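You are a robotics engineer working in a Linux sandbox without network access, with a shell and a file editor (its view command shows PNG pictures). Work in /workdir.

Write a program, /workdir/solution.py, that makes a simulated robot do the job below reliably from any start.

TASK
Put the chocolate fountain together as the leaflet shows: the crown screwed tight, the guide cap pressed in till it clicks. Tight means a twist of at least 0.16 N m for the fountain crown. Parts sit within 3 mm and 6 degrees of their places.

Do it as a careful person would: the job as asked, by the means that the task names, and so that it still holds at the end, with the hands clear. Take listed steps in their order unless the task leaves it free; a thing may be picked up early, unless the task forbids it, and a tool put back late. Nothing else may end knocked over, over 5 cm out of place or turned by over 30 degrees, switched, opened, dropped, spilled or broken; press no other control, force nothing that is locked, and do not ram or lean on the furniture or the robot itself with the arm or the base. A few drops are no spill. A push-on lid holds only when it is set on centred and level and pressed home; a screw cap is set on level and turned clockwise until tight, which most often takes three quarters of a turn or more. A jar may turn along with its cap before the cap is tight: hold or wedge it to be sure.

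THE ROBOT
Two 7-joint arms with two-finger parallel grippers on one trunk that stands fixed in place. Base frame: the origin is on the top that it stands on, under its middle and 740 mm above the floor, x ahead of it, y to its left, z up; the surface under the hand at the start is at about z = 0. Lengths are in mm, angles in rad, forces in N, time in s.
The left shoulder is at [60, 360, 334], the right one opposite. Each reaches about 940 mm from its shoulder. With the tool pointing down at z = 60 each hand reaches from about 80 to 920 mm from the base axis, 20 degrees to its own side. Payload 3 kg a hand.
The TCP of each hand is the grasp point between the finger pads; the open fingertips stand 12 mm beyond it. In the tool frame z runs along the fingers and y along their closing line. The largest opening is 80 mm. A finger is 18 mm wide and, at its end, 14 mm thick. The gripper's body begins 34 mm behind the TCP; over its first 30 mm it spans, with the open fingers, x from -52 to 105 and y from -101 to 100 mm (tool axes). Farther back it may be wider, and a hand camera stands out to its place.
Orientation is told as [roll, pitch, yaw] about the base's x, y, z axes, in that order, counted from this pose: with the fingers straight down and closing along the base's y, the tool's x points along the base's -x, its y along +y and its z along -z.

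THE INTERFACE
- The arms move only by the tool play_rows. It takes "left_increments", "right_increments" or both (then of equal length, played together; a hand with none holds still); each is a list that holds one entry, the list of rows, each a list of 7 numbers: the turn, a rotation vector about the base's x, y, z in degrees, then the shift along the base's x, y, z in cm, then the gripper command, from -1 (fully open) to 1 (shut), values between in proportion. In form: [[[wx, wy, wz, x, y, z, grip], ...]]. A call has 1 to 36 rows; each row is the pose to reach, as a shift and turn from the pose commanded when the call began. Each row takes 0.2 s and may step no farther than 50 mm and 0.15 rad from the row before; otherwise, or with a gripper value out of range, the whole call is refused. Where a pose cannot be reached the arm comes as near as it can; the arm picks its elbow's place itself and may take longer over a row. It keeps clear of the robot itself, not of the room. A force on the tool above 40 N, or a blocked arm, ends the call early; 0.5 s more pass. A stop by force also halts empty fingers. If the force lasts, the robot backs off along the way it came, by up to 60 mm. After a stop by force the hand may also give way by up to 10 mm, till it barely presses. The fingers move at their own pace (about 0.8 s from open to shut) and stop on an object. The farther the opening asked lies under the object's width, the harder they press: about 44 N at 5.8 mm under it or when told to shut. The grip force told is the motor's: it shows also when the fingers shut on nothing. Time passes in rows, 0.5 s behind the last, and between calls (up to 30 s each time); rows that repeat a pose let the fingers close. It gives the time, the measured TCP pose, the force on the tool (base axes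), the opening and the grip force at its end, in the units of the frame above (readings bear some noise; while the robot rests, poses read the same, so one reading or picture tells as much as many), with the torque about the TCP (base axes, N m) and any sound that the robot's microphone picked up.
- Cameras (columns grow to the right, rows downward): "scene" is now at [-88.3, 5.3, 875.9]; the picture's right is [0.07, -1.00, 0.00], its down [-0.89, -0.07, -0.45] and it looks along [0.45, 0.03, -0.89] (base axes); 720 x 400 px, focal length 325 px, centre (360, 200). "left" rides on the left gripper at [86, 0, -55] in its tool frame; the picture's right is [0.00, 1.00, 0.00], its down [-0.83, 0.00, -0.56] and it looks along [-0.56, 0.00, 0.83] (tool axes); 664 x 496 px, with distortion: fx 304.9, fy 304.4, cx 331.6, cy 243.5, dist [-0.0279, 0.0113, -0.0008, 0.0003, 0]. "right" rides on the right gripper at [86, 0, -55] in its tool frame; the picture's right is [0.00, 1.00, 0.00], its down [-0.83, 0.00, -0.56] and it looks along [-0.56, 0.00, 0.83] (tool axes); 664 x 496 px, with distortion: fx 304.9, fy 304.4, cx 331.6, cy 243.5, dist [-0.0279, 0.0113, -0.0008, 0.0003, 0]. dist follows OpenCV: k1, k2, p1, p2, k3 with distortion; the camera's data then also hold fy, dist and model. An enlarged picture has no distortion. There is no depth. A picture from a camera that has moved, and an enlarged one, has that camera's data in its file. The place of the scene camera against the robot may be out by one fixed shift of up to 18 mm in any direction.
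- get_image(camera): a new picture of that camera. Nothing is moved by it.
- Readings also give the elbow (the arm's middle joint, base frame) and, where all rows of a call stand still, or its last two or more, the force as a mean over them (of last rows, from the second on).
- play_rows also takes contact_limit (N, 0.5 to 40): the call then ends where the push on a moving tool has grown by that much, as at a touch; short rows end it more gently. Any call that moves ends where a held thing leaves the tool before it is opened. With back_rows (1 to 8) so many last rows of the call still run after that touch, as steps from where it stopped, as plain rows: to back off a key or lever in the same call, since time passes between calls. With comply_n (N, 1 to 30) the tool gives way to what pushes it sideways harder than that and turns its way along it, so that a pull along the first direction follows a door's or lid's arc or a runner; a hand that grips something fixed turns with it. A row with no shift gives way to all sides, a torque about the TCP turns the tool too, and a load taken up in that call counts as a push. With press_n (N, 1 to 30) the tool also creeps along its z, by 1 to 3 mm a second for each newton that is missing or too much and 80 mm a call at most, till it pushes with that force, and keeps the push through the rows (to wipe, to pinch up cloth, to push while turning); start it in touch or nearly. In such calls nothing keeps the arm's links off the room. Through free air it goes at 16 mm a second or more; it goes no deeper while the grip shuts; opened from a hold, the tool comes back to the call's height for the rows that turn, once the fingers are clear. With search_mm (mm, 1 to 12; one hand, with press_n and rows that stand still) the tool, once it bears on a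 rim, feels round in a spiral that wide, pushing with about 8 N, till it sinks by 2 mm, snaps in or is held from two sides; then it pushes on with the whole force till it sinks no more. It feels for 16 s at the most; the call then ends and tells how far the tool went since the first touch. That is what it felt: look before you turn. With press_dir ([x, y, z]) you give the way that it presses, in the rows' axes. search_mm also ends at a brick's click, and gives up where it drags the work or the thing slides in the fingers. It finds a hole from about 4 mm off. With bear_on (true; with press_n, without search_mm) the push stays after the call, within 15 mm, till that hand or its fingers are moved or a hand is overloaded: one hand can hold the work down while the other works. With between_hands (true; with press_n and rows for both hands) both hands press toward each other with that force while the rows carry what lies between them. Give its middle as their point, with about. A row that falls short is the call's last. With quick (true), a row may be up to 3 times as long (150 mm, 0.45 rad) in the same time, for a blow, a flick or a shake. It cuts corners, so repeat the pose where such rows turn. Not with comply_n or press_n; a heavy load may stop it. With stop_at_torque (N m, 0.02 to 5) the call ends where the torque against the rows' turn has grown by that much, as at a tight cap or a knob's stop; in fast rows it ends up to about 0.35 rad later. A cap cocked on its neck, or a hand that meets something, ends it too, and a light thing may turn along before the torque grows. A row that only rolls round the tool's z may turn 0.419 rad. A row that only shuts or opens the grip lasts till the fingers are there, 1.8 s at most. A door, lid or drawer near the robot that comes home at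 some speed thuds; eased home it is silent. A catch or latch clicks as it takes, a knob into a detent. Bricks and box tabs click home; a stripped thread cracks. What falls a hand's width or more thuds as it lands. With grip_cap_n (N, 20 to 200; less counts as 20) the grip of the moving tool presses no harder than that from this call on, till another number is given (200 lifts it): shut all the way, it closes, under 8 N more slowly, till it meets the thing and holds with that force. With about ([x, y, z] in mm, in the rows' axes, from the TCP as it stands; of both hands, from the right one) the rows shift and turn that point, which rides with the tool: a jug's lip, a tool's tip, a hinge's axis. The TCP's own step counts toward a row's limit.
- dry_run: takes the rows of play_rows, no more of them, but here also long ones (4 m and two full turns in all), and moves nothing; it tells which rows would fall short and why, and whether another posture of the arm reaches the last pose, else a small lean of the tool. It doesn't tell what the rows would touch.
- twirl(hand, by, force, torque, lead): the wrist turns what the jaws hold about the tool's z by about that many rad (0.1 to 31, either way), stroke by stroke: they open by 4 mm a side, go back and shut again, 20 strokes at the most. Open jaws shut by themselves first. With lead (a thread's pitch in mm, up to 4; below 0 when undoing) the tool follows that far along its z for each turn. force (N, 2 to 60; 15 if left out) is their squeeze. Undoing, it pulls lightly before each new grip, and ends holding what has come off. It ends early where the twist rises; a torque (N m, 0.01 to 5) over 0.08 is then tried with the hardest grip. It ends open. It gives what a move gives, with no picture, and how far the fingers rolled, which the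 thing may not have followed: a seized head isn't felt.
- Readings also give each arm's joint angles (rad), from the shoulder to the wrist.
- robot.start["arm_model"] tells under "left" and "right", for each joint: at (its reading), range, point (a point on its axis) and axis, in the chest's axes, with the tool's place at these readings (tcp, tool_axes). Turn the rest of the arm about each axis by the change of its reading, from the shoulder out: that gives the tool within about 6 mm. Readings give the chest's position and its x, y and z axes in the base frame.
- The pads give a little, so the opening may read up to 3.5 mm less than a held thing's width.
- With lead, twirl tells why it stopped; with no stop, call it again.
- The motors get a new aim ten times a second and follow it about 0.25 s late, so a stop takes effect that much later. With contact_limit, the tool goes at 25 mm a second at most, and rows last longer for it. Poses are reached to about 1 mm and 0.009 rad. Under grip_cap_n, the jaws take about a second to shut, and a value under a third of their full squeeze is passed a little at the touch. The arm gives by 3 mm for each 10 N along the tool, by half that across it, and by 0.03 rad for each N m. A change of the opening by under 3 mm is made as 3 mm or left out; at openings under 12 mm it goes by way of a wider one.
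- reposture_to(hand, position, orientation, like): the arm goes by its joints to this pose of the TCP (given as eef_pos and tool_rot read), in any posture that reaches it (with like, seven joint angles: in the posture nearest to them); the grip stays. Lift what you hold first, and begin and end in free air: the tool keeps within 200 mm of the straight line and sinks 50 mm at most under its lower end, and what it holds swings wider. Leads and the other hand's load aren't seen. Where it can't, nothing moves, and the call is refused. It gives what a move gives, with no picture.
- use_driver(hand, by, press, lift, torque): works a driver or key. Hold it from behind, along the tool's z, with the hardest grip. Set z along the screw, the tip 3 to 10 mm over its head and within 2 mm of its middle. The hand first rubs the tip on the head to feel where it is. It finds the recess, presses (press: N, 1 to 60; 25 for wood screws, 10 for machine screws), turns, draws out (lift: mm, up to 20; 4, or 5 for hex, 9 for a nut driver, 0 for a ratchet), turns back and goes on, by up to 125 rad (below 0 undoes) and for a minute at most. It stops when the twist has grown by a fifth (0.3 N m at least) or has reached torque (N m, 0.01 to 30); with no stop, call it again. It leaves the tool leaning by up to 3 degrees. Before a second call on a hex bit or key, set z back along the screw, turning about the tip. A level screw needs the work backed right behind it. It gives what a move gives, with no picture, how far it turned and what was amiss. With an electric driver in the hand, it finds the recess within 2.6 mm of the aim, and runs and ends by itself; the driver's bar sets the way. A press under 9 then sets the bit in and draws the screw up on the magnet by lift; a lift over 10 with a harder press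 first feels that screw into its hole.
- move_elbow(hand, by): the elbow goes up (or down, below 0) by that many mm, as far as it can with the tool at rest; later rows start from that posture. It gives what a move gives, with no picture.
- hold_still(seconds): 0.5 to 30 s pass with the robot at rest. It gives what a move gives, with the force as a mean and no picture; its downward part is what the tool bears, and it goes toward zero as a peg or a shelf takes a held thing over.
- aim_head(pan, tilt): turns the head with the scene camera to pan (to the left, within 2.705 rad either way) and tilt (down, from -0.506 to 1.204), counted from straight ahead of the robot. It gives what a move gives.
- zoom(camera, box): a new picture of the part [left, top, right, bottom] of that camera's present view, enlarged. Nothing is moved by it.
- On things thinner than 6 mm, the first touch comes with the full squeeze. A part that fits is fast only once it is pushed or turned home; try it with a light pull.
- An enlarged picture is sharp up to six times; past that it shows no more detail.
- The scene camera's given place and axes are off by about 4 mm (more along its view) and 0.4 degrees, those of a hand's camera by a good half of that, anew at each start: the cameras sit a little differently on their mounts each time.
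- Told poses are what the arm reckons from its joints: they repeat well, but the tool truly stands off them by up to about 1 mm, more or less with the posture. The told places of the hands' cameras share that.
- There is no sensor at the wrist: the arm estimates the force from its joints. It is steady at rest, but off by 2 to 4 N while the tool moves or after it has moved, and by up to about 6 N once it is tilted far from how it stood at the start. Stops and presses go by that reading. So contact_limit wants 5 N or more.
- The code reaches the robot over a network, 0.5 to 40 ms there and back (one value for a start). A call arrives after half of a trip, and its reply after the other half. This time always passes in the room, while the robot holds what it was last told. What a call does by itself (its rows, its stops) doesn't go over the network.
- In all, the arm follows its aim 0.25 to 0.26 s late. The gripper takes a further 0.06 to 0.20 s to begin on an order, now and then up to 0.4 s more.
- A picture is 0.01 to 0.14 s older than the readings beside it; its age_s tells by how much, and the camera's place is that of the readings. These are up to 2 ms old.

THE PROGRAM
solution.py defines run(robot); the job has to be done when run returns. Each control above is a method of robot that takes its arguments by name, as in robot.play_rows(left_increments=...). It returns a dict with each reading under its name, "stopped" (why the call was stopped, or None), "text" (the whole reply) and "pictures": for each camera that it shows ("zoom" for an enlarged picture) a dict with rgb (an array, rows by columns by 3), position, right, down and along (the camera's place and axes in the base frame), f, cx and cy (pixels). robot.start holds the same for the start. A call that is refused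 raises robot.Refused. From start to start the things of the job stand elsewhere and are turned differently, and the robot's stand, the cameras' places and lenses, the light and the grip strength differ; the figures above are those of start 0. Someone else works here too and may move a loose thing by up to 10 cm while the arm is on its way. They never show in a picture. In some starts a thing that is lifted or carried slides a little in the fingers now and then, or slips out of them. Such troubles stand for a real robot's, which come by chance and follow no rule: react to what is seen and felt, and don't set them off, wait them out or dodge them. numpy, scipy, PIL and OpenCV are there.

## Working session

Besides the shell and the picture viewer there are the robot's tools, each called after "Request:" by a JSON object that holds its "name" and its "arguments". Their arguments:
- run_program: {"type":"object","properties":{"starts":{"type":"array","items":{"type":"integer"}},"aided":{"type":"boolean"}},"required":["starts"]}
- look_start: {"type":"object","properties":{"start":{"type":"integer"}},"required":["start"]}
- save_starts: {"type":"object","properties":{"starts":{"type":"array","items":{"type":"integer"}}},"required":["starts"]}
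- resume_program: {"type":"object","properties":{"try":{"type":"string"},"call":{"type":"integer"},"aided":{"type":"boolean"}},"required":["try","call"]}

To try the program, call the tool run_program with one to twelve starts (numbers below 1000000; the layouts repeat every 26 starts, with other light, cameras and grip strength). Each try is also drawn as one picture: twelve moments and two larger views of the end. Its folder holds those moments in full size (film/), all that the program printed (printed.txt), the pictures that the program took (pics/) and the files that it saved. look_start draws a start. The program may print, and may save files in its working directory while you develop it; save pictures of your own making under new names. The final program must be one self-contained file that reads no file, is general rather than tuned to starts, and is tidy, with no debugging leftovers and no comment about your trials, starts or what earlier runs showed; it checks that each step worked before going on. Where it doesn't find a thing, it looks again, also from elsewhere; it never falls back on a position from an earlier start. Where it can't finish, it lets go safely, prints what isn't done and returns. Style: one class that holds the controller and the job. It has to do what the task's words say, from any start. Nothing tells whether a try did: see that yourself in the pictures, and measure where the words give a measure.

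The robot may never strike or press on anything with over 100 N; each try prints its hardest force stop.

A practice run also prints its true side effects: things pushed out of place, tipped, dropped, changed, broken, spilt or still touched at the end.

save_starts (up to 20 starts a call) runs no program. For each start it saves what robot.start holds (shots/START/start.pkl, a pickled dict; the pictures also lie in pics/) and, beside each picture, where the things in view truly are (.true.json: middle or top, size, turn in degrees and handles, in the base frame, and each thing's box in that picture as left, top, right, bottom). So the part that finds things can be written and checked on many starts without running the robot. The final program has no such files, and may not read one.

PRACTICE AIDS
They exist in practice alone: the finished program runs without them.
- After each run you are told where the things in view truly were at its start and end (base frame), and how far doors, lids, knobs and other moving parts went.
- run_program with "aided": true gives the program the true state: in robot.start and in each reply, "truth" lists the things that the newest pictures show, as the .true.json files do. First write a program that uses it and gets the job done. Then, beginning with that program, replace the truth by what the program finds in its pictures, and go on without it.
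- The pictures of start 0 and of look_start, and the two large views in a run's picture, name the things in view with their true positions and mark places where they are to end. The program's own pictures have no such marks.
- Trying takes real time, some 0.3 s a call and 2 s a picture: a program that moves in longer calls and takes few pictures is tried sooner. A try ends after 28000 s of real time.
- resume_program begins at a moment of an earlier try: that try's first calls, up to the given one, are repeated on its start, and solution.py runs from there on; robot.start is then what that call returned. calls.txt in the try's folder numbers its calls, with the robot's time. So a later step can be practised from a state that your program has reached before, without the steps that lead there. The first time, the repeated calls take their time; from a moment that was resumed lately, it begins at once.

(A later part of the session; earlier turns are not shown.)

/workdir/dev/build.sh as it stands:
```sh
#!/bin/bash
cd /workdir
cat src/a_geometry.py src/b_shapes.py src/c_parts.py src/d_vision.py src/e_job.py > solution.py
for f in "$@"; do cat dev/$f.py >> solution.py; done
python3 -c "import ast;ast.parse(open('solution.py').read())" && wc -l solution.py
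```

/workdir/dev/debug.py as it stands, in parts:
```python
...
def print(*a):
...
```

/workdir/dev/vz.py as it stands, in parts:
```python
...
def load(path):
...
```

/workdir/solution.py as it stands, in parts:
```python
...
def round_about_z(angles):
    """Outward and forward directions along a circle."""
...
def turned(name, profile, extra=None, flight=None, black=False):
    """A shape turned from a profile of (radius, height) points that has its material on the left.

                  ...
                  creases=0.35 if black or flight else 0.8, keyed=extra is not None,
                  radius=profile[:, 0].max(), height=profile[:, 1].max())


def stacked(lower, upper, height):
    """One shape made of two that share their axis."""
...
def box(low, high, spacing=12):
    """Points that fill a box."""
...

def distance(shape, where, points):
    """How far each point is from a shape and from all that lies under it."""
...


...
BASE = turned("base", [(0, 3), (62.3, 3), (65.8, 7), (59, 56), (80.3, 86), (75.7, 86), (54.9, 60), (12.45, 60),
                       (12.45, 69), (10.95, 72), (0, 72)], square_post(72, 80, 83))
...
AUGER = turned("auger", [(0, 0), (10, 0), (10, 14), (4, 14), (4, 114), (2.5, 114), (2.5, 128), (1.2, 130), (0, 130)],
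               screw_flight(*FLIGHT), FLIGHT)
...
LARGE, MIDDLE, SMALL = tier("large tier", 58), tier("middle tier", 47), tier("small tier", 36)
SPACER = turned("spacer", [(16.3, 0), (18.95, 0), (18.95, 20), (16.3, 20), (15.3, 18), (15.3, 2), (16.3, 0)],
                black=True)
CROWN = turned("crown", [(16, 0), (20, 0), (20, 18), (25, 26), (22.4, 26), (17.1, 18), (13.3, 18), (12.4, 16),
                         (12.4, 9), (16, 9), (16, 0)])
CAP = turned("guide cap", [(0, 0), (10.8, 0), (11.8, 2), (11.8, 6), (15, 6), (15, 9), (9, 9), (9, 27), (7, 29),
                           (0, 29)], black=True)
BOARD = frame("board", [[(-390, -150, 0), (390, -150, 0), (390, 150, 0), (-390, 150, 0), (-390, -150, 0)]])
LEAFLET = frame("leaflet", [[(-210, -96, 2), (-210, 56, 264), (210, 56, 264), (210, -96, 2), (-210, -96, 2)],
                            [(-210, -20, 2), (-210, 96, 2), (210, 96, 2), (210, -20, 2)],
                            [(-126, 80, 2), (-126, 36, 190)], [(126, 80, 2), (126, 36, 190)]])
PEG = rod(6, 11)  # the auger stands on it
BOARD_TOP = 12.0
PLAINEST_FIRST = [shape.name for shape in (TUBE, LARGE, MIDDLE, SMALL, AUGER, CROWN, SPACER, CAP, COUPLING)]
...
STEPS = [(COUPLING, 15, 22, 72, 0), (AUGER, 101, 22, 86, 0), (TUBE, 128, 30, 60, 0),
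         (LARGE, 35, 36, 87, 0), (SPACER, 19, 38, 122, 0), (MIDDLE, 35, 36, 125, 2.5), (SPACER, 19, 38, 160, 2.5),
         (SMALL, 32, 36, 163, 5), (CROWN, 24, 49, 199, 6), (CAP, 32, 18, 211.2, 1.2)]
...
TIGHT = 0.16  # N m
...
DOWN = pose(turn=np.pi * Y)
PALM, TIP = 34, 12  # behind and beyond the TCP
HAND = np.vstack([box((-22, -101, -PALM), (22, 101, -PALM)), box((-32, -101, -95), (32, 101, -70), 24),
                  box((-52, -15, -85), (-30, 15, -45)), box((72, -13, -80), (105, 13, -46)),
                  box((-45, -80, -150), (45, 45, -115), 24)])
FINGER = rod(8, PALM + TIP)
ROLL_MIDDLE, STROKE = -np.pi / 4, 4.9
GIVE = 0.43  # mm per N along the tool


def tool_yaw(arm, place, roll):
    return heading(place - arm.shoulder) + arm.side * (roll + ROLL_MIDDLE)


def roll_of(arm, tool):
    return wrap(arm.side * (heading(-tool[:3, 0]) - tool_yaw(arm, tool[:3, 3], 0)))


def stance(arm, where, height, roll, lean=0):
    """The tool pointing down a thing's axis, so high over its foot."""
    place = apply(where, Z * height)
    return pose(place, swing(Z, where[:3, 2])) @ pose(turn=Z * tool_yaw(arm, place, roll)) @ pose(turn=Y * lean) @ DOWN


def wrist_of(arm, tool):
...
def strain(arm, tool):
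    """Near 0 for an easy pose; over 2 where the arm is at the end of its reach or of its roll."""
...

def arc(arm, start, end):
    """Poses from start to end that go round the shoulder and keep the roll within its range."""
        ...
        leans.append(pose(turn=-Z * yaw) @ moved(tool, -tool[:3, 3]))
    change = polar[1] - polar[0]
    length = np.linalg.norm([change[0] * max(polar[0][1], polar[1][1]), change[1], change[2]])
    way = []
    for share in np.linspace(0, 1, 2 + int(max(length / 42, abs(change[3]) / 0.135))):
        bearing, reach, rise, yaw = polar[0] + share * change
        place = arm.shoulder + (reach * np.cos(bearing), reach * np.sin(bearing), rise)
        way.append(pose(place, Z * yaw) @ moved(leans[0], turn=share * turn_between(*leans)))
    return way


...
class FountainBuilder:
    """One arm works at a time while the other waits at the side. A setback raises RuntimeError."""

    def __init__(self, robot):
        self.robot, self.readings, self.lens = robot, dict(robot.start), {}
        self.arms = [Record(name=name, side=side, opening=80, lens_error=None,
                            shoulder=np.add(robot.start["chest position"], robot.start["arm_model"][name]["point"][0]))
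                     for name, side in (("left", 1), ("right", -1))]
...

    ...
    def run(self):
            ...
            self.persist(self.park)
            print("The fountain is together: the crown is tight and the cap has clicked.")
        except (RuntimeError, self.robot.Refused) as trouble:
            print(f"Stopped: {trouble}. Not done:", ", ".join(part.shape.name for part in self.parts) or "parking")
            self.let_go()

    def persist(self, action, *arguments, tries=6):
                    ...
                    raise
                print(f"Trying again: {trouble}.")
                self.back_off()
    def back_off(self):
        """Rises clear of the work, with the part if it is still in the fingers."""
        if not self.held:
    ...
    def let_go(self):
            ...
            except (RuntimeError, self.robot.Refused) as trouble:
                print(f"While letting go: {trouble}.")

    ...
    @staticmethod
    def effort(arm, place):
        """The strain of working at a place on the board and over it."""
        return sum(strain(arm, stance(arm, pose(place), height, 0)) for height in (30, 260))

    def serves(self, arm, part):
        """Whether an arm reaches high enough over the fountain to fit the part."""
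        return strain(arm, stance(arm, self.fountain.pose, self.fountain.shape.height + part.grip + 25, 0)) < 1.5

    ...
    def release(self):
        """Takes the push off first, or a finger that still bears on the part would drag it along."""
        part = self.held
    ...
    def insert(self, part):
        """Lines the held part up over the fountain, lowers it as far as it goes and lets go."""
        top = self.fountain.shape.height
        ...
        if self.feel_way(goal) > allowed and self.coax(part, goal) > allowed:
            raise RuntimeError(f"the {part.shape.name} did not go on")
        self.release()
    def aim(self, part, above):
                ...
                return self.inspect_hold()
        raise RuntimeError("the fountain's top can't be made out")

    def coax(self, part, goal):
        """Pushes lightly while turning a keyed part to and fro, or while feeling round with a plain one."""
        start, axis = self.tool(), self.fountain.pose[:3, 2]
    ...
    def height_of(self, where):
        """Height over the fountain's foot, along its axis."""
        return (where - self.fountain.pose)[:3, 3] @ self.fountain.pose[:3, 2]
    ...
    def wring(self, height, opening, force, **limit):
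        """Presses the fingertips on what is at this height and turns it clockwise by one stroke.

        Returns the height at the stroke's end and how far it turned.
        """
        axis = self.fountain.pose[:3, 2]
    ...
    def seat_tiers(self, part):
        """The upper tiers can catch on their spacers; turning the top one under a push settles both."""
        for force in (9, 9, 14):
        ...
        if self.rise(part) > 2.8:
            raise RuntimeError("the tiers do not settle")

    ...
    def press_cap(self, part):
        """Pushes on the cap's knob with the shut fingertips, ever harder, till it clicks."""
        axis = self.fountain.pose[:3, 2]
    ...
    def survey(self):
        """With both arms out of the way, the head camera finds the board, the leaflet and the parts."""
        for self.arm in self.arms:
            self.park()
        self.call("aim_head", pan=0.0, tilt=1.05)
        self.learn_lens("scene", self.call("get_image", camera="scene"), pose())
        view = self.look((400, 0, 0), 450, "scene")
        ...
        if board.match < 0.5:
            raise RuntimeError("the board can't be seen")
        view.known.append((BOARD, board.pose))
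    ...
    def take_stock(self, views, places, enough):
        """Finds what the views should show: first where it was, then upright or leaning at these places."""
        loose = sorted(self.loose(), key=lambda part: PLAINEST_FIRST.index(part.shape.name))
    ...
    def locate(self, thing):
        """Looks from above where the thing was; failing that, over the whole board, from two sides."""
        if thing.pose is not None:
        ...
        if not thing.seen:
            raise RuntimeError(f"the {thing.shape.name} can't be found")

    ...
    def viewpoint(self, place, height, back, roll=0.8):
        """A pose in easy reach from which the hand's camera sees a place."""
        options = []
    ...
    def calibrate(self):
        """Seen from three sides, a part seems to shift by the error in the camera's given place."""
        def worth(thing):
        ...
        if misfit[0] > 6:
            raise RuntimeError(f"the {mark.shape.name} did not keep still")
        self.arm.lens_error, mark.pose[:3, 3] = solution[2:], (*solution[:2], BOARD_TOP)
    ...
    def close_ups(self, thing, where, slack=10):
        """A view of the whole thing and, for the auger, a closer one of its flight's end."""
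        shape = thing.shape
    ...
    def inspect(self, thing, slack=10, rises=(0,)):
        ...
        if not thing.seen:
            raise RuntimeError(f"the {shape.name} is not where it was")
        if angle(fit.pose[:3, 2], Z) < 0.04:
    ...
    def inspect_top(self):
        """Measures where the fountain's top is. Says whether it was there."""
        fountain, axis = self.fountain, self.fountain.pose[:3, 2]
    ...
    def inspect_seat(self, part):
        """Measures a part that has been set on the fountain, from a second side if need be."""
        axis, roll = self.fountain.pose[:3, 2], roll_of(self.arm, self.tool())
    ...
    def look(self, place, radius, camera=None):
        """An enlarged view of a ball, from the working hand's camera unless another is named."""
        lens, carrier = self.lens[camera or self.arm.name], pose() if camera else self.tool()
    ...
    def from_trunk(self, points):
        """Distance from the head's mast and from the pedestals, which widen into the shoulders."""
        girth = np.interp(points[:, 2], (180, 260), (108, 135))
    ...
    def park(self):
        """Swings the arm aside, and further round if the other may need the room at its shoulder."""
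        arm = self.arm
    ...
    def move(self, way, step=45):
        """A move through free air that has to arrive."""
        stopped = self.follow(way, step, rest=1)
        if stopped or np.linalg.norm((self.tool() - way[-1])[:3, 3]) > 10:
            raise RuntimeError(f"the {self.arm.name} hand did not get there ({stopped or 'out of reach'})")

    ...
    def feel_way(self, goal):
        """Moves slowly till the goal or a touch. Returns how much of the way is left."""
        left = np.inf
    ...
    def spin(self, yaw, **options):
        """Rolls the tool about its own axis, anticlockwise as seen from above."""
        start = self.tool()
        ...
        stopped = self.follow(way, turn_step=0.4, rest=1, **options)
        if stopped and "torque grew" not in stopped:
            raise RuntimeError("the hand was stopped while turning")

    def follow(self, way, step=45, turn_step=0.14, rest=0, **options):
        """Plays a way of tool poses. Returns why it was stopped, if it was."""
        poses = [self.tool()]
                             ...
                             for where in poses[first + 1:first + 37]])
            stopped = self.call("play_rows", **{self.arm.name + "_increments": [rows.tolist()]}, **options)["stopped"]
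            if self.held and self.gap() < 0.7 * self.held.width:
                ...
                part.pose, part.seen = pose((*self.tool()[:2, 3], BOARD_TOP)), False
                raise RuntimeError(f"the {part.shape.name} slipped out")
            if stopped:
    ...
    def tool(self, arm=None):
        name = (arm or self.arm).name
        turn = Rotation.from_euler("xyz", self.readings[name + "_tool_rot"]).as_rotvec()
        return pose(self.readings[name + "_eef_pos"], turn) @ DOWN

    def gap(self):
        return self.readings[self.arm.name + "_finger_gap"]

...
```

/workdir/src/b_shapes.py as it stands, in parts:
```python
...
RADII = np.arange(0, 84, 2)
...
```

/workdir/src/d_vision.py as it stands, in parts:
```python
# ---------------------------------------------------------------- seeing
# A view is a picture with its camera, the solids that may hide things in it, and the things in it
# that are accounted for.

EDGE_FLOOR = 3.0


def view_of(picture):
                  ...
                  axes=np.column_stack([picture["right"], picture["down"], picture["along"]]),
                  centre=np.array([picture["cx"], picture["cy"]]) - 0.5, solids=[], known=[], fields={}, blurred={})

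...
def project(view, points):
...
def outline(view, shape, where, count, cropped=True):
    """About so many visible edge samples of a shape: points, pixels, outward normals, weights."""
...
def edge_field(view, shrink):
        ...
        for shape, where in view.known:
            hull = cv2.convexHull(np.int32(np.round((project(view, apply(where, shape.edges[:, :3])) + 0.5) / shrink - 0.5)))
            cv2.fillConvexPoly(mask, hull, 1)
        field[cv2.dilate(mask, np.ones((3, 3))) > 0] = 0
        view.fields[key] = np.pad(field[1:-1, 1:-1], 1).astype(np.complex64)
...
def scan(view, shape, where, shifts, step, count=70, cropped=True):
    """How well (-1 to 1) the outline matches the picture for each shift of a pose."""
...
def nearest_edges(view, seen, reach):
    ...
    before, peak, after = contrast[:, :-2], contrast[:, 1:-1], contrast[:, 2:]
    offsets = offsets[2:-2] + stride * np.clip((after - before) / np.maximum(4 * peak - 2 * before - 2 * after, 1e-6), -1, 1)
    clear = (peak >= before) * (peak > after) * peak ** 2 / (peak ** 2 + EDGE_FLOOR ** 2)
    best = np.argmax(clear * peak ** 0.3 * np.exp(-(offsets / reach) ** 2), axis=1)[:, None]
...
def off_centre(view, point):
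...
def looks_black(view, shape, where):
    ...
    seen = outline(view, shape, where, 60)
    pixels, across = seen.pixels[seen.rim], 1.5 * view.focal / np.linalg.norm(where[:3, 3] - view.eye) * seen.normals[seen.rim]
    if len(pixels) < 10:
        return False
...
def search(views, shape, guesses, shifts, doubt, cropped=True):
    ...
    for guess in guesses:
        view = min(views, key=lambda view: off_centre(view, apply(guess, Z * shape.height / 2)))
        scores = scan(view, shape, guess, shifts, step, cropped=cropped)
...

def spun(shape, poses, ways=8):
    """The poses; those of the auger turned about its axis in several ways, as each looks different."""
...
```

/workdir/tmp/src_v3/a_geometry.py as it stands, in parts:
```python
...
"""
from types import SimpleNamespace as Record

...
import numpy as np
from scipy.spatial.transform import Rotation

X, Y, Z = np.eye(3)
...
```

```bash
cd /workdir; cat dev/dz.py; echo ----; cat tmp/t2.py; echo ----; cat tmp/t3.py; echo; for d in runs/030_*; do echo $d; grep -A1 "wring" $d/log.txt | grep wring | tail -6; done
```

```text
exec(open('/workdir/dev/vz.py').read())
RUNS=sorted(glob.glob('/workdir/runs/031_*'))
def shots(d):
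    P=json.load(open(d+'/pics.json')); F=sorted(glob.glob(d+'/pics/*zoom.png'),key=lambda f:int(f.split('/')[-1].split('_')[0]))
    assert len(P)==len(F)
    for p,f in zip(P,F): p['file']=f
    return P
----
exec(open('/workdir/dev/dz.py').read())
SH={'coupling':COUPLING,'auger':AUGER,'tube':TUBE,'spacer':SPACER,'crown':CROWN,'cap':CAP,'small tier':SMALL,'middle tier':MIDDLE,'large tier':LARGE}
import re
for d in RUNS[int(sys.argv[1])::2]:
    drops={m[0]:(np.array(m[1].split(),float),np.array(eval(m[2])),int(m[3])) for m in re.findall(r'drop (.*) row .* from \[(.*)\] -> (\[.*\]) tilt (\d+)',open(d+'/log.txt').read())}
    for p in shots(d):
        if not p['tag'].startswith('over') or p['tag'][5:] not in drops: continue
        key=p['tag'][5:]; frm,c,tilt=drops[key]; shape=SH[key]
        b=[t for t in truth(int(d[-2:])) if 'base' in t['name']][0]
        F=Record(shape=BASE,pose=pose((*b['centre'][:2],12)))
        if tilt<5 and c[2]-shape.height/2<15: continue
        v=load(p['file']); inpan=np.linalg.norm((c-F.pose[:3,3])[:2])<80
        for t in p['truth']:
            for k,sh in SH.items():
                if k in t['name'] and t['tilt']==0 and np.linalg.norm(np.array(t['centre'])-c)>3 and t['centre'][2]-sh.height/2<15: v.known.append((sh,pose((*t['centre'][:2],12))))
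        t=time.time()
        if inpan:
            places=F.pose[:3,3]+50*round_about_z(np.arange(6)*np.pi/3)[0]; g=fallen(shape,places,F); sh=grid(30,2.5)
        else:
            v.known.append((BASE,F.pose)); places=frm+grid(100,100); g=fallen(shape,places,Record(shape=BASE,pose=pose((5000,0,0)))); sh=grid(52,2.5)
        f=search([v],shape,g,sh,(5,5,0.2,0.5),cropped=False)
        cc=apply(f.pose,Z*shape.height/2)
        print(d[-2:],key,'PAN' if inpan else '','tilt',tilt,'-> q%.2f m%.2f'%(f.quality,f.match),'err',np.round(cc-c),'tilt %.0f'%np.degrees(angle(f.pose[:3,2],Z)),'n',len(g),'%.0fs'%(time.time()-t),'off %.1f'%off_centre(v,c),flush=True)
----
exec(open('/workdir/dev/dz.py').read())
SH={'coupling':COUPLING,'auger':AUGER,'tube':TUBE,'spacer':SPACER,'crown':CROWN,'cap':CAP,'small tier':SMALL}
import re
ims=[]; rng=np.random.default_rng(1)
for d in RUNS:
    drops={m[0]:(np.array(m[1].split(),float),np.array(eval(m[2])),int(m[3])) for m in re.findall(r'drop (.*) row .* from \[(.*)\] -> (\[.*\]) tilt (\d+)',open(d+'/log.txt').read())}
    for p in shots(d):
        if not p['tag'].startswith('close'): continue
        key=p['tag'][6:]; frm,c,tilt=drops[key]; shape=SH[key]
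        b=[t for t in truth(int(d[-2:])) if 'base' in t['name']][0]
        F=Record(shape=BASE,pose=pose((*b['centre'][:2],12)))
        v=load(p['file']); v.solids.append((BASE,F.pose)); t=time.time()
        g=fallen(shape,[c+rng.normal(0,3,3)],F)
        f=search([v],shape,g,grid(14,2),(5,5,0.25,0.5)); f1=f
        f=measure([v],shape,[f.pose],grid(3,1),(3,3,0.1,0.2))
        cc=apply(f.pose,Z*shape.height/2)
        print(d[-2:],key,'tilt',tilt,'-> q%.2f m%.2f m%.2f'%(f1.quality,f1.match,f.match),'err',np.round(cc-c),'tilt %.0f'%np.degrees(angle(f.pose[:3,2],Z)),'n',len(g),'%.0fs'%(time.time()-t),flush=True)
        ims.append(draw(v,[(shape,f.pose)]))
sheet(ims,5,scale=0.42)

runs/030_start46
   wring [229.9 36.0 8.0] {} -> [228.4 4.9]
   wring [228.4 36.0 8.0] {} -> [227.0 4.9]
   wring [227.0 36.0 30.0] {} -> [225.9 4.9]
   wring [225.9 36.0 30.0] {'stop_at_torque': 0.256} -> [214.5 4.9]
   wring [214.5 36.0 30.0] {'stop_at_torque': 0.256} -> [215.5 4.9]
   wring [215.5 36.0 30.0] {'stop_at_torque': 0.20800000000000002} -> [218.0 0.7]
runs/030_start52
   wring [178.0 44.0 9.0] {} -> [177.8 4.9]
   wring [231.0 36.0 8.0] {} -> [229.6 4.9]
   wring [229.6 36.0 8.0] {} -> [228.2 4.9]
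   wring [228.2 36.0 8.0] {} -> [226.4 4.9]
   wring [226.4 36.0 30.0] {} -> [225.0 4.9]
   wring [225.0 36.0 30.0] {'stop_at_torque': 0.256} -> [225.0 0.7]
runs/030_start57
   wring [177.8 44.0 9.0] {} -> [178.1 4.9]
   wring [230.8 36.0 8.0] {} -> [230.0 4.9]
   wring [230.0 36.0 8.0] {} -> [227.8 4.9]
   wring [227.8 36.0 8.0] {} -> [226.6 4.9]
   wring [226.6 36.0 30.0] {} -> [224.9 4.9]
   wring [224.9 36.0 30.0] {'stop_at_torque': 0.256} -> [225.1 0.5]
runs/030_start61
   wring [178.3 44.0 9.0] {} -> [178.0 4.9]
   wring [230.0 36.0 8.0] {} -> [229.3 4.9]
   wring [229.3 36.0 8.0] {} -> [227.6 4.9]
   wring [227.6 36.0 30.0] {} -> [226.1 4.9]
   wring [226.1 36.0 30.0] {'stop_at_torque': 0.256} -> [225.0 4.2]
   wring [225.0 36.0 30.0] {'stop_at_torque': 0.256} -> [225.1 0.0]
runs/030_start66
runs/030_start67
   wring [178.3 44.0 9.0] {} -> [178.2 4.9]
   wring [230.6 36.0 8.0] {} -> [229.4 4.9]
   wring [229.4 36.0 8.0] {} -> [228.7 4.9]
   wring [228.7 36.0 8.0] {} -> [226.9 4.9]
   wring [226.9 36.0 30.0] {} -> [225.3 4.9]
   wring [225.3 36.0 30.0] {'stop_at_torque': 0.256} -> [225.4 0.6]
runs/030_start69
   wring [230.9 36.0 8.0] {} -> [229.7 4.9]
   wring [229.7 36.0 8.0] {} -> [228.4 4.9]
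   wring [228.4 36.0 8.0] {} -> [227.2 4.9]
   wring [227.2 36.0 30.0] {} -> [225.3 4.9]
   wring [225.3 36.0 30.0] {'stop_at_torque': 0.256} -> [224.8 4.9]
   wring [224.8 36.0 30.0] {'stop_at_torque': 0.256} -> [224.5 0.4]
runs/030_start71
   wring [231.0 36.0 8.0] {} -> [230.2 4.9]
   wring [230.2 36.0 8.0] {} -> [229.0 4.9]
   wring [229.0 36.0 8.0] {} -> [227.7 4.9]
   wring [227.7 36.0 30.0] {} -> [226.2 4.9]
   wring [226.2 36.0 30.0] {'stop_at_torque': 0.256} -> [214.7 4.9]
   wring [214.7 36.0 30.0] {'stop_at_torque': 0.256} -> [217.9 0.4]
```

```bash
cd /workdir; ls runs | tr '\n' ' '; echo; for d in runs/027* runs/028*; do ls $d; done | head -30; cat runs/028*/printed.txt | cut -c1-420 | head -24; grep -h -o "heard[^]]*" runs/030*/log.txt | sort | uniq -c; grep -h '^!!' runs/030*/log.txt | cut -c1-220
```

```text
003_start0 004_start0 005_start20 006_start20 007_start20 008_start20 009_start20 010_start20 011_start20 012_start4 013_start4 014_start4 015_start4 016_start4 017_start4 018_start4 019_start4 020_start26 020_start31 020_start35 020_start40 020_start41 020_start43 020_start45 020_start47 020_start49 020_start51 021_start41 022_start4 023_start26 023_start40 023_start41 023_start47 024_start0 024_start14 024_start15 024_start20 025_start20 026_start20 027_start0 028_start14 029_start20 030_start46 030_start52 030_start57 030_start61 030_start66 030_start67 030_start69 030_start71 031_start78 031_start80 031_start81 031_start84 031_start90 031_start92 031_start95 031_start98 
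calls.txt
film.png
printed.txt
solution.py
calls.txt
film.png
printed.txt
probe.pkl
solution.py
park (460, 690) right [91.0, -401.9, 656.1] [-0.288, -0.11, -0.389, 2.138, -0.044, 1.105, 0.052]
l (74, -170) 140 E 17 E 27 E 38 o  9 o  7 o  5    .
l (74, -170) 205 E 17 E 27 E 38 o 29 o 11 o 11 o 64
l (74, -170) 330 E 17 E 27 E 38 o 15 o 23 o 84 o 80
l (202, -349) 31 E 22 E 32 E 52 b 35 b 88 b 54 b 97
l (202, -349) 130 E 22 E 32 E 52 o 56 o 66 o 64 o 66
park (460, 690) left [90.9, 401.2, 656.0] [-0.314, -0.108, -0.367, 2.14, -0.035, 1.103, 0.042]
r (135, 162) 47 E 16 E 25 E 36    .    .    .    .
r (135, 162) 330 E 16 E 25 E 36    .    . o 47 o 17
r (260, 257) 44 E 17 E 27 E 42    .    .    .    .
r (260, 257) 130 E 17 E 27 E 42    .    .    .    .
r (260, 257) 330 E 17 E 27 E 42    .    .    .    .
park (100, 880) right [37.0, -416.1, 655.1] [-0.689, -0.131, -0.777, 2.128, -0.105, 1.107, 0.094]
l (74, -170) 140 E 17 E 27 E 38    .    .    .    .
l (74, -170) 205 E 17 E 27 E 38 o 32    .    . o 70
l (74, -170) 330 E 17 E 27 E 38 o 21    .    . o 84
l (202, -349) 31 E 22 E 32 E 52 b 34 b 88 b 55 b 97
l (202, -349) 130 E 22 E 32 E 52 o 64 o 66 o 75 o 75
park (100, 880) left [37.9, 415.8, 655.1] [-0.712, -0.126, -0.756, 2.129, -0.098, 1.105, 0.087]
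r (135, 162) 47 E 16 E 25 E 36    .    .    .    .
r (135, 162) 330 E 16 E 25 E 36    .    . o 45 o 30
r (260, 257) 44 E 18 E 27 E 42    .    .    .    .
r (260, 257) 130 E 18 E 27 E 42    .    .    .    .
r (260, 257) 330 E 18 E 27 E 42    . o 22    . o 16
      7 heard: snap'
!! #170 stopped in row 5 (right hand): the held thing left the tool; the commanded pose is now the measured one
!! #246 stopped in row 6 (left hand): the arm was blocked (arm near the other arm); the commanded pose is now the measured one
!! #164 stopped in row 18 (right hand): the held thing left the tool; the commanded pose is now the measured one
!! #248 stopped in row 7 (left hand): the held thing left the tool; the commanded pose is now the measured one
!! #328 stopped in row 5 (left hand): the held thing left the tool; the commanded pose is now the measured one
```

```bash
cd /workdir; ls dev tmp | head -80; grep -l dry_run dev/* tmp/*.py; grep -h -B2 -A8 dry_run dev/x*.py | head -60; cat dev/vz.py
```

```text
dev:
aid.py
ba.py
build.sh
c1.py
debug.py
dz.py
e1.py
e10.py
e11.py
e12.py
e13.py
e14.py
e15.py
e16.py
e2.py
e3.py
e4.py
e5.py
e6.py
e7.py
e8.py
e9.py
lay.py
lay2.py
lib.py
mock.py
mont.py
resume.py
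sheet.py
sv.py
sv2.py
t1.py
t2.py
t3.py
t4.py
t5.py
t6.py
t7.py
tp.py
vz.py
x1.py
x2.py
x3.py
x5.py

tmp:
a.png
a.txt
b.png
b.txt
ba.pkl
c.png
dk.py
h.py
m0.png
m1.txt
m18.png
m2.txt
m9.png
o0.txt
o1.txt
s.png
s2.png
s3.png
sol_v1_debug.py
src_v3
t1.py
t2.py
t3.py
v.png
dev/e15.py
dev/x3.py
        top=moved(pre,Z*max(0,330-z)); way=arc(arm,start,top); way=way[3::4]+[top,pre,goal]
        rows=[[*np.degrees(turn_between(start,w)),*(w-start)[:3,3]/10,-0.4] for w in way]
        t=robot.dry_run(**{arm.name+'_increments':[np.array(rows).tolist()]})['text']
        D.append((arm.name,xy,z,roll,t,s.readings['left_joint angles'],s.readings['right_joint angles']))
        if 'every row' in t: return '   .'
        m=_re.search(r'\(row (\d+): (.*?); short by ([\d.]+)',t)
        if not m: return '   ?'
        return '%s%3.0f'%(('o' if 'other' in m[2] else 'b' if 'body' in m[2] else 'j') if int(m[1])==len(rows) else 'E',float(m[3]))
    for park in ((460,690),(100,880)):
        for mover,other,targets in ((L,R,[((74,-170),(140,205,330)),((202,-349),(31,130))]),(R,L,[((135,162),(47,330)),((260,257),(44,130,330))])):
            s.arm=mover; s.park()
import json,glob,sys,time
exec(open('/workdir/src/a_geometry.py').read()+open('/workdir/src/b_shapes.py').read()+open('/workdir/src/c_parts.py').read()+open('/workdir/src/d_vision.py').read())
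def load(path):
    path=path[:-4] if path.endswith('.png') else path
    j=json.load(open(path+'.json')); rgb=cv2.imread(path+'.png')[:,:,::-1]
    return Record(rgb=np.float32(rgb),eye=np.array(j['position']),axes=np.column_stack([j['right'],j['down'],j['along']]),focal=j['f'],centre=np.array([j['cx'],j['cy']])-0.5,solids=[],known=[],fields={},blurred={},path=path)
def truth(s):
    T={}
    for f in glob.glob(f'/workdir/shots/{s%26}/pics/*.true.json'):
        j=json.load(open(f)); L=j if isinstance(j,list) else j['things']
        for t in L: T[(t['name'],tuple(t['centre']))]=t
    return list(T.values())
NAMES={'base':BASE,'coupling':COUPLING,'auger':AUGER,'tube':TUBE,'large':LARGE,'middle':MIDDLE,'small':SMALL,'spacer':SPACER,'crown':CROWN,'cap':CAP}
def draw(view,items,gamma=0.8,scale=1,n=300):
    im=np.ascontiguousarray((255*(view.rgb[:,:,::-1]/255)**gamma).astype(np.uint8))
    if scale!=1: im=cv2.resize(im,None,fx=scale,fy=scale,interpolation=cv2.INTER_CUBIC)
    for shape,where in items:
        o=outline(view,shape,where,n)
        for p,r in zip(o.pixels,o.rim): cv2.circle(im,tuple(int(x) for x in np.round(((p+0.5)*scale-0.5)*16)),12,(0,255,0) if r else (255,0,255),-1,cv2.LINE_AA,4)
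    return im
def sheet(ims,cols,out='/workdir/tmp/s.png',scale=1):
    h=max(i.shape[0] for i in ims); w=max(i.shape[1] for i in ims)
    ims=[np.pad(i,((0,h-i.shape[0]),(0,w-i.shape[1]),(0,0))) for i in ims]
    while len(ims)%cols: ims.append(ims[0]*0)
    im=np.vstack([np.hstack(ims[r:r+cols]) for r in range(0,len(ims),cols)])
    cv2.imwrite(out,cv2.resize(im,None,fx=scale,fy=scale,interpolation=cv2.INTER_AREA) if scale!=1 else im)
def pic(run,call,err=None):
    d='/workdir/runs/'+run; calls=[int(l.split()[0]) for l in open(d+'/calls.txt') if l.split()[-1]=='zoom']
    F=sorted(glob.glob(d+'/pics/*zoom.png'),key=lambda f:int(f.split('/')[-1].split('_')[0])); v=load(F[calls.index(call)])
    if err is not None: v.eye-=v.axes@np.linalg.inv(np.array([[0,1,0],[-0.83,0,-0.56],[-0.56,0,0.83]]).T)@err
    return v
STACK=[BASE]
for _s in STEPS: STACK.append(stacked(STACK[-1],_s[0],_s[3]))
```

```bash
cd /workdir; python3 - <<'E'
import pickle
D=pickle.load(open('runs/028_start14/probe.pkl','rb'))
seen=set()
import re
for d in D:
    k=re.sub(r'[-\d.]+','#',d[4])[:200]
    if k not in seen: seen.add(k); print(repr(d[4][:600])); print()
E
cat runs/027*/printed.txt | cut -c1-500 | head -20; cat dev/e15.py | head -40
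```

```text
'left hand would fall short: row 7, 8, 9, 10, 11, 12, 13 (row 7: joint 2, 7 at its end (1 is at the shoulder); short by 17.0 mm and 0.96 rad; no clear posture reaches the last pose from here; it does with the tool turned by [0.0, -0.262, 0.0] rad about the base axes)'

"left hand would fall short: row 7, 8, 9, 10, 11, 12 (row 7: the arm would meet the robot's body; short by 27.0 mm and 1.396 rad; no clear posture reaches the last pose from here; it does with the tool turned by [0.0, -0.262, 0.0] rad about the base axes)"

"left hand would fall short: row 7, 8, 9, 10 (row 7: the arm would meet the robot's body; short by 38.0 mm and 1.693 rad; no clear posture reaches the last pose from here; it does with the tool turned by [0.0, -0.262, 0.0] rad about the base axes)"

'left hand would fall short: row 9 (row 9: the arm would meet the other arm; short by 9.0 mm and 0.0 rad; no clear posture reaches the last pose from here; it does with the tool turned by [0.0, -0.262, 0.0] rad about the base axes)'

'every row is in reach'

"left hand would fall short: row 7, 8, 9, 10 (row 7: the arm would meet the robot's body; short by 38.0 mm and 1.693 rad; no clear posture reaches the last pose from here)"

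'left hand would fall short: row 9 (row 9: the arm would meet the other arm; short by 64.0 mm and 0.0 rad; no clear posture reaches the last pose from here)'

'left hand would fall short: row 7, 8, 9, 10, 11, 12, 13 (row 7: joint 2, 7 at its end (1 is at the shoulder); short by 17.0 mm and 0.96 rad; no clear posture reaches the last pose from here)'

'left hand would fall short: row 7, 8, 9, 10, 11 (row 7: joint 7 at its end (1 is at the shoulder); short by 32.0 mm and 1.361 rad; no clear posture reaches the last pose from here; it does with the tool turned by [-0.052, 0.262, 0.0] rad about the base axes)'

"left hand would fall short: row 10 (row 10: the arm would meet the robot's body; short by 35.0 mm and 0.0 rad; no clear posture reaches the last pose from here)"

"left hand would fall short: row 10 (row 10: the arm would meet the robot's body; short by 54.0 mm and 0.0 rad; no clear posture reaches the last pose from here; it does with the tool turned by [-0.105, 0.506, 0.0] rad about the base axes)"

'right hand would fall short: row 7, 8, 9, 10, 11, 12, 13 (row 7: joint 2, 7 at its end (1 is at the shoulder); short by 16.0 mm and 0.96 rad; another posture of the arm reaches the last pose)'

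"right hand would fall short: row 7, 8, 9, 10, 11 (row 7: the arm would meet the robot's body; short by 25.0 mm and 1.344 rad; another posture of the arm reaches the last pose)"

"right hand would fall short: row 7, 8, 9, 10 (row 7: the arm would meet the robot's body; short by 36.0 mm and 1.641 rad; another posture of the arm reaches the last pose)"

'right hand would fall short: row 7, 8, 9, 10, 11, 12, 13 (row 7: joint 2, 7 at its end (1 is at the shoulder); short by 16.0 mm and 0.96 rad; no clear posture reaches the last pose from here; it does with the tool turned by [0.035, 0.262, 0.0] rad about the base axes)'

"right hand would fall short: row 7, 8, 9, 10, 11 (row 7: the arm would meet the robot's body; short by 25.0 mm and 1.344 rad; no clear posture reaches the last pose from here; it does with the tool turned by [0.419, 0.314, 0.0] rad about the base axes)"

"right hand would fall short: row 7, 8, 9, 10 (row 7: the arm would meet the robot's body; short by 36.0 mm and 1.641 rad; no clear posture reaches the last pose from here; it does with the tool turned by [0.209, 0.157, 0.0] rad about the base axes)"

'right hand would fall short: row 9 (row 9: the arm would meet the other arm; short by 47.0 mm and 0.0 rad; no clear posture reaches the last pose from here; it does with the tool turned by [0.419, 0.314, 0.0] rad about the base axes)'

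'right hand would fall short: row 7, 8, 9, 10, 11, 12 (row 7: joint 2, 7 at its end (1 is at the shoulder); short by 17.0 mm and 0.977 rad; another posture of the arm reaches the last pose)'

'left hand would fall short: row 7, 8, 9, 10, 11, 12, 13 (row 7: joint 2, 7 at its end (1 is at the shoulder); short by 17.0 mm and 0.96 rad; another posture of the arm reaches the last pose)'

"left hand would fall short: row 7, 8, 9, 10, 11, 12 (row 7: the arm would meet the robot's body; short by 27.0 mm and 1.396 rad; another posture of the arm reaches the last pose)"

"left hand would fall short: row 7, 8, 9, 10 (row 7: the arm would meet the robot's body; short by 38.0 mm and 1.693 rad; another posture of the arm reaches the last pose)"

'left hand would fall short: row 7, 8, 9, 10, 11, 12, 13 (row 7: joint 7 at its end (1 is at the shoulder); short by 22.0 mm and 1.117 rad; no clear posture reaches the last pose from here)'

'right hand would fall short: row 7, 8, 9, 10, 11, 12 (row 7: joint 2, 7 at its end (1 is at the shoulder); short by 18.0 mm and 0.977 rad; no clear posture reaches the last pose from here; it does with the tool turned by [0.087, 0.244, 0.0] rad about the base axes)'

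"right hand would fall short: row 9 (row 9: the arm would meet the robot's body; short by 75.0 mm and 0.0 rad; no clear posture reaches the last pose from here; it does with the tool turned by [-0.035, 0.524, 0.0] rad about the base axes)"

"right hand would fall short: row 7 (row 7: the arm would meet the robot's body; short by 82.0 mm and 0.0 rad; no clear posture reaches the last pose from here)"

'right hand would fall short: row 9 (row 9: joint 4 at its end (1 is at the shoulder); short by 151.0 mm and 0.0 rad; no clear posture reaches the last pose from here; it does with the tool turned by [-0.192, 0.175, 0.0] rad about the base axes)'

'right hand would fall short: row 7 (row 7: joint 4 at its end (1 is at the shoulder); short by 151.0 mm and 0.0 rad; no clear posture reaches the last pose from here)'

'left hand would fall short: row 7 (row 7: joint 4 at its end (1 is at the shoulder); short by 43.0 mm and 0.0 rad; another posture of the arm reaches the last pose)'

"right hand would fall short: row 7, 8, 9 (row 7: the arm would meet the robot's body; short by 4.0 mm and 1.414 rad; another posture of the arm reaches the last pose)"

left [93.0, 401.1, 655.9] [-0.332, -0.105, -0.349, 2.138, -0.04, 1.107, 0.042]
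right [90.0, -404.0, 656.1] [-0.23, -0.108, -0.445, 2.135, -0.052, 1.108, 0.052]
7 0.9s ['stopped', 'text', 'every row is in reach', 'truth', 'pictures'] None every row is in reach
10 2.6s ['stopped', 'text', 'right hand would fall short', 'truth', 'pictures'] None right hand would fall short: row 10 (row 10: the arm would meet the other arm; short by 20.0 mm and 0.0 rad; no clear posture reaches the last pose from here; it does with the tool turned by [-0.14, 0.227, 0.0] rad about the base axes)
8 1.9s ['stopped', 'text', 'left hand would fall short', 'truth', 'pictures'] None left hand would fall short: row 8 (row 8: joint 2, 4 at its end (1 is at the shoulder); short by 211.0 mm and 0.0 rad; another posture of the arm reaches the last pose)
9 0.5s ['stopped', 'text', 'every row is in reach', 'truth', 'pictures'] None every row is in reach
9 2.0s ['stopped', 'text', 'right hand would fall short', 'truth', 'pictures'] None right hand would fall short: row 9 (row 9: the arm would meet the robot's body; short by 157.0 mm and 0.0 rad; another posture of the arm reaches the last pose)
9 2.8s ['stopped', 'text', 'left hand would fall short', 'truth', 'pictures'] None left hand would fall short: row 8, 9 (row 8: the arm would meet the other arm; short by 46.0 mm and 0.122 rad; no clear posture reaches the last pose from here; it does with the tool turned by [0.0, -0.262, 0.0] rad about the base axes)
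def run(robot):
    s=V(robot)
    s.move('right',[500,-150,400],rpy(0,0,0))
    s.move('left',[450,330,380],rpy(0,0,-1.57))
    s.move('left',[500,200,400],rpy(0,-0.95,-1.57)); s.show('left')
    s.zoom_at('left',[500,-150,470],170)
    s.move('right',[500,-150,400],rpy(0,0,1.57)); s.show('right')
    s.zoom_at('left',[500,-150,470],170)
    s.move('right',[500,-150,400],rpy(0,0,1.57),grip=g(30),hold=5)
    s.move('left',[500,130,250],rpy(0,-1.5,-1.57)); s.show('left')
    s.zoom_at('left',[500,-150,440],150)
    print(robot.dry_run(left_increments=[[[0,0,0,60,0,0,-1]]]))
```

```bash
cd /workdir; python3 - <<'E'
import re
def sub(path, old, new, count=1):
    s=open(path).read(); assert s.count(old)>=1,(path,old); open(path,'w').write(s.replace(old,new,count))
A,B,C,D=('src/%s.py'%n for n in ('a_geometry','b_shapes','c_parts','d_vision'))
sub(A,"from scipy.spatial.transform import Rotation\n","from scipy.ndimage import maximum_filter1d\nfrom scipy.spatial.transform import Rotation\n")
sub(B,"""                  radius=profile[:, 0].max(), height=profile[:, 1].max())
""","""                  radius=profile[:, 0].max(), height=profile[:, 1].max())
""")
sub(B,'''def distance(shape, where, points):''','''def middle(shape, where):
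    return apply(where, Z * shape.height / 2)


def bulk(shape):
    """The radius of a ball round a shape."""
    return np.hypot(shape.radius, shape.height / 2)


def slender(shape):
    return shape.height > 3 * shape.radius


def skeleton(shape, where):
    """Enough points on a shape's edges to tell what it touches."""
    return apply(where, shape.edges[::9, :3])


def distance(shape, where, points):''')
sub(C,"box((72, -13, -80), (105, 13, -46))","box((32, -13, -80), (105, 13, -46), 15)")
sub(C,"""GIVE = 0.43  # mm per N along the tool

""","""GIVE = 0.43  # mm per N along the tool
BARRED = 100  # the cost of a pose that can't be used


def fingers(opening):
    return np.array([(x, side * (opening / 2 + y), z) for side in (-1, 1) for x in (-9, 9)
                     for y, z in ((0, TIP), (14, TIP), (26, -20))])


def upward(tool):
    \"\"\"The steepest direction in which open fingers slide off a thing.\"\"\"
    return unit(Z - tool[2, 1] * tool[:3, 1])

""")
sub(C,'''    """The tool pointing down a thing's axis, so high over its foot."""
    place = apply(where, Z * height)
    return pose(place, swing(Z, where[:3, 2])) @ pose(turn=Z * tool_yaw(arm, place, roll)) @ pose(turn=Y * lean) @ DOWN
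''','''    """The tool on a thing's axis, so high over its foot, pointing down that axis or leaning from it."""
    place = apply(where, Z * height)
    return pose(place, swing(Z, where[:3, 2])) @ pose(turn=Z * tool_yaw(arm, place, roll)) @ pose(turn=Y * lean) @ DOWN


def grip_height(part, lean):
    return min(part.grip, part.shape.height - 2) if lean else part.grip


def leans_for(part):
    """The leans from a part's axis at which the hand's body keeps off the part that it grips."""
    bodies = {lean: apply(pose(Z * grip_height(part, lean), Y * lean) @ DOWN, HAND) for lean in np.arange(-10, 11) / 4}
    return [lean for lean, body in bodies.items() if distance(part.shape, pose(), body[body[:, 2] > 0]).min(initial=9) > 3]
''')
sub(C,'''def arc(arm, start, end):''','''def effort(arm, place):
    """The strain of working at a place on the board and over it."""
    crowding = max(0, 380 - np.linalg.norm((place - arm.shoulder * (1, -1, 1))[:2])) / 100
    return crowding + sum(strain(arm, stance(arm, pose(place), height, 0)) for height in (30, 260))


def arc(arm, start, end):''')
sub(C,'''    change = polar[1] - polar[0]
''','''    change, tip = polar[1] - polar[0], turn_between(*leans)
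''')
sub(C,"abs(change[3]) / 0.135))):","np.linalg.norm([change[3], *tip]) / 0.135))):")
sub(C,"turn=share * turn_between(*leans)))","turn=share * tip))")

sub(D,"""# A view is a picture with its camera, the solids that may hide things in it, and the things in it
# that are accounted for.

EDGE_FLOOR = 3.0
""","""# A view is a picture with its camera and the solids that may hide things in it. Things in it that are
# accounted for are blanked out: known ones altogether, traced ones along their edges.

EDGE_FLOOR = 3.0
ANY_WAY_UP = (5, 5, 0.2, 0.5)  # the doubt about a fallen part
""")
sub(D,"""                  centre=np.array([picture["cx"], picture["cy"]]) - 0.5, solids=[], known=[], fields={}, blurred={})""",
"""                  centre=np.array([picture["cx"], picture["cy"]]) - 0.5, solids=[], known=[], traced=[], fields={},
                  blurred={})""")
sub(D,"""            hull = cv2.convexHull(np.int32(np.round((project(view, apply(where, shape.edges[:, :3])) + 0.5) / shrink - 0.5)))
            cv2.fillConvexPoly(mask, hull, 1)
""","""            pixels = project(view, apply(where, shape.edges[:, :3]))
            cv2.fillConvexPoly(mask, cv2.convexHull(np.int32((pixels + 0.5) / shrink)), 1)
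        for shape, where in view.traced:
            columns, rows = np.int32(outline(view, shape, where, 3000).pixels / shrink).T
            mask[np.minimum(rows, size[1] - 1), np.minimum(columns, size[0] - 1)] = 1
""")
sub(D,"""    offsets = offsets[2:-2] + stride * np.clip((after - before) / np.maximum(4 * peak - 2 * before - 2 * after, 1e-6), -1, 1)
""","""    bend = np.maximum(2 * peak - before - after, 1e-6)
    offsets = offsets[2:-2] + stride * np.clip((after - before) / bend / 2, -1, 1)
""")
sub(D,"""    pixels, across = seen.pixels[seen.rim], 1.5 * view.focal / np.linalg.norm(where[:3, 3] - view.eye) * seen.normals[seen.rim]
""","""    pixels = seen.pixels[seen.rim]
    across = 1.5 * view.focal / np.linalg.norm(where[:3, 3] - view.eye) * seen.normals[seen.rim]
""")
sub(D,"off_centre(view, apply(guess, Z * shape.height / 2))","off_centre(view, middle(shape, guess))")
s=open(D).read(); s=s[:s.index('def spun(')]
s+='''def attitude(views, shape, guesses):
    """The exact pose of a part that may lie any way up, in close views from two sides."""
    fits = []
    for first, second in (views, views[::-1]):
        where = search([first], shape, guesses, grid(14, 2), ANY_WAY_UP).pose
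        turns = box(*np.outer((-1, 1), (1, 1, 1)), 1) * 4 / bulk(shape) ** 0.9
        jiggled = [moved(where, turn=turn, about=middle(shape, where)) for turn in turns]
        where = search([first], shape, spun(shape, jiggled, 4), grid(4, 1), ANY_WAY_UP).pose
        sight = np.arange(-20, 21)[:, None] * unit(middle(shape, where) - first.eye)
        where = moved(where, sight[scan(second, shape, where, sight, 1.5).argmax()])
        fits.append(refine(views, shape, where, ANY_WAY_UP))
    return max(fits, key=lambda fit: fit.match)


def spun(shape, poses, ways=8):
    """The poses; those of the auger turned about its axis in several ways, as each looks different."""
    yaws = np.arange(ways if shape.flight else 1) * 2 * np.pi / ways
    return [where @ pose(turn=Z * yaw) for where in poses for yaw in yaws]


def upright(shape, places):
    """Poses of a part that stands on the board at one of these places."""
    return spun(shape, [pose((x, y, BOARD_TOP)) for x, y, *_ in places])


def leaning(shape, places):
    """Poses of a low part that has one side on the board's edge and the other on the table."""
    spans = np.unique(np.maximum(shape.radius * np.array([1.1, 1.6]), 2 * BOARD_TOP))
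    return [pose((x, y, BOARD_TOP * shape.radius / span), axis * np.arcsin(BOARD_TOP / span))
            for x, y, *_ in places for span in spans for axis in round_about_z(np.arange(8) * np.pi / 4)[0]
            if not slender(shape)]


def fallen(shape, places, fountain=None):
    """Poses of a part that has come down at one of these places, or there on the fountain."""
    tilts = (0, 30, 55, 80, 105, 135, 180) if shape is not SPACER else (0, 30, 60, 90)
    if slender(shape):
        tilts = (0, 78, 92, 104) if fountain else (92,)
    poses = []
    for tilt in np.radians(tilts):
        count = 1 + int((63 if slender(shape) else 14) * np.sin(tilt))
        for axis in round_about_z(np.arange(count) * 2 * np.pi / count)[0]:
            for place in places:
                where = pose(place, axis * tilt) @ pose(-Z * shape.height / 2)
                points, ground = skeleton(shape, where), place[2]
                if fountain:
                    ring = np.linalg.norm(points[:, :2] - fountain.pose[:2, 3], axis=1) / RADII[1]
                    relief = fountain.shape.relief.take(ring.astype(int), mode="clip")
                    ground = np.maximum(ground, fountain.pose[2, 3] + relief)
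                poses.append(moved(where, Z * (ground - points[:, 2]).max()))
    return spun(shape, poses, 3)


'''
open(D,'w').write(s)
E
cat > src/e_job.py <<'E'
# ---------------------------------------------------------------- the controller and the job

class FountainBuilder:
    """One arm works at a time while the other waits at the side. A setback raises RuntimeError.

    A thing is "seen" when its pose is roughly known and "exact" when it has been measured close up.
    """

    def __init__(self, robot):
        self.robot, self.readings, self.lens = robot, dict(robot.start), {}
        self.arms = [Record(name=name, side=side, opening=80, lens_error=None,
                            shoulder=np.add(robot.start["chest position"], robot.start["arm_model"][name]["point"][0]))
                     for name, side in (("left", 1), ("right", -1))]
        for self.arm in self.arms:
            self.learn_lens(self.arm.name, robot.start, self.tool())
        self.fountain = Record(shape=BASE, pose=None, seen=False, exact=False)
        self.parts = [Record(shape=shape, pose=None, seen=False, exact=False, clicked=False, grip=grip, width=width,
                             seat=seat, play=play) for shape, grip, width, seat, play in STEPS]
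        self.fixtures, self.board, self.held, self.hold = [], pose(), None, None

    # ------------------------------------------------------------ the job

    def run(self):
        try:
            self.persist(self.survey)
            self.persist(self.measure_base)
            while self.parts:
                part = self.parts[0]
                self.persist(self.install, part)
                self.fountain.shape = stacked(self.fountain.shape, part.shape, part.seat)
                self.parts.pop(0)
            self.persist(self.park)
            print("The fountain is together: the crown is tight and the cap has clicked.")
        except (RuntimeError, self.robot.Refused) as trouble:
            print(f"Stopped: {trouble}. Not done:", ", ".join(part.shape.name for part in self.parts) or "parking")
            self.let_go()

    def persist(self, action, *arguments):
        for left in reversed(range(8)):
            try:
                return action(*arguments)
            except RuntimeError as trouble:
                if not left:
                    raise
                print(f"Trying again: {trouble}.")
                self.back_off()

    def back_off(self):
        """Rises clear of the work, with the part if it is still in the fingers."""
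        if not self.held:
            self.set_opening(min(80, self.gap() + 18))
        rise = self.fountain.shape.height + 50 + (self.held.grip if self.held else TIP) - self.tool()[2, 3]
        self.follow([moved(self.tool(), Z * max(rise, 0))], 15)

    def let_go(self):
        for action in (self.back_off, self.set_aside, self.park):
            try:
                if self.held or action != self.set_aside:
                    action()
            except (RuntimeError, self.robot.Refused) as trouble:
                print(f"While letting go: {trouble}.")

    def install(self, part):
        """Gets a part onto its seat from wherever it is, and makes it fast there."""
        finish = {SMALL.name: self.seat_tiers, CROWN.name: self.tighten_crown, CAP.name: self.press_cap}
        for _ in range(12):
            if self.held and angle(self.hold[:3, 2], -Z) < 0.15 and self.serves(self.arm, part):
                self.insert(part)
            elif self.held:
                self.set_aside()
            elif self.on_axis(part) and self.is_seated(part, part.play + 2.5):
                return finish[part.shape.name](part) if part.shape.name in finish else None
            else:
                self.take(part)
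        raise RuntimeError(f"the {part.shape.name} does not get onto its seat")

    def on_axis(self, part):
        return part.pose is not None and np.hypot(*apply(np.linalg.inv(self.fountain.pose), part.pose[:3, 3])[:2]) < 6

    def serves(self, arm, part):
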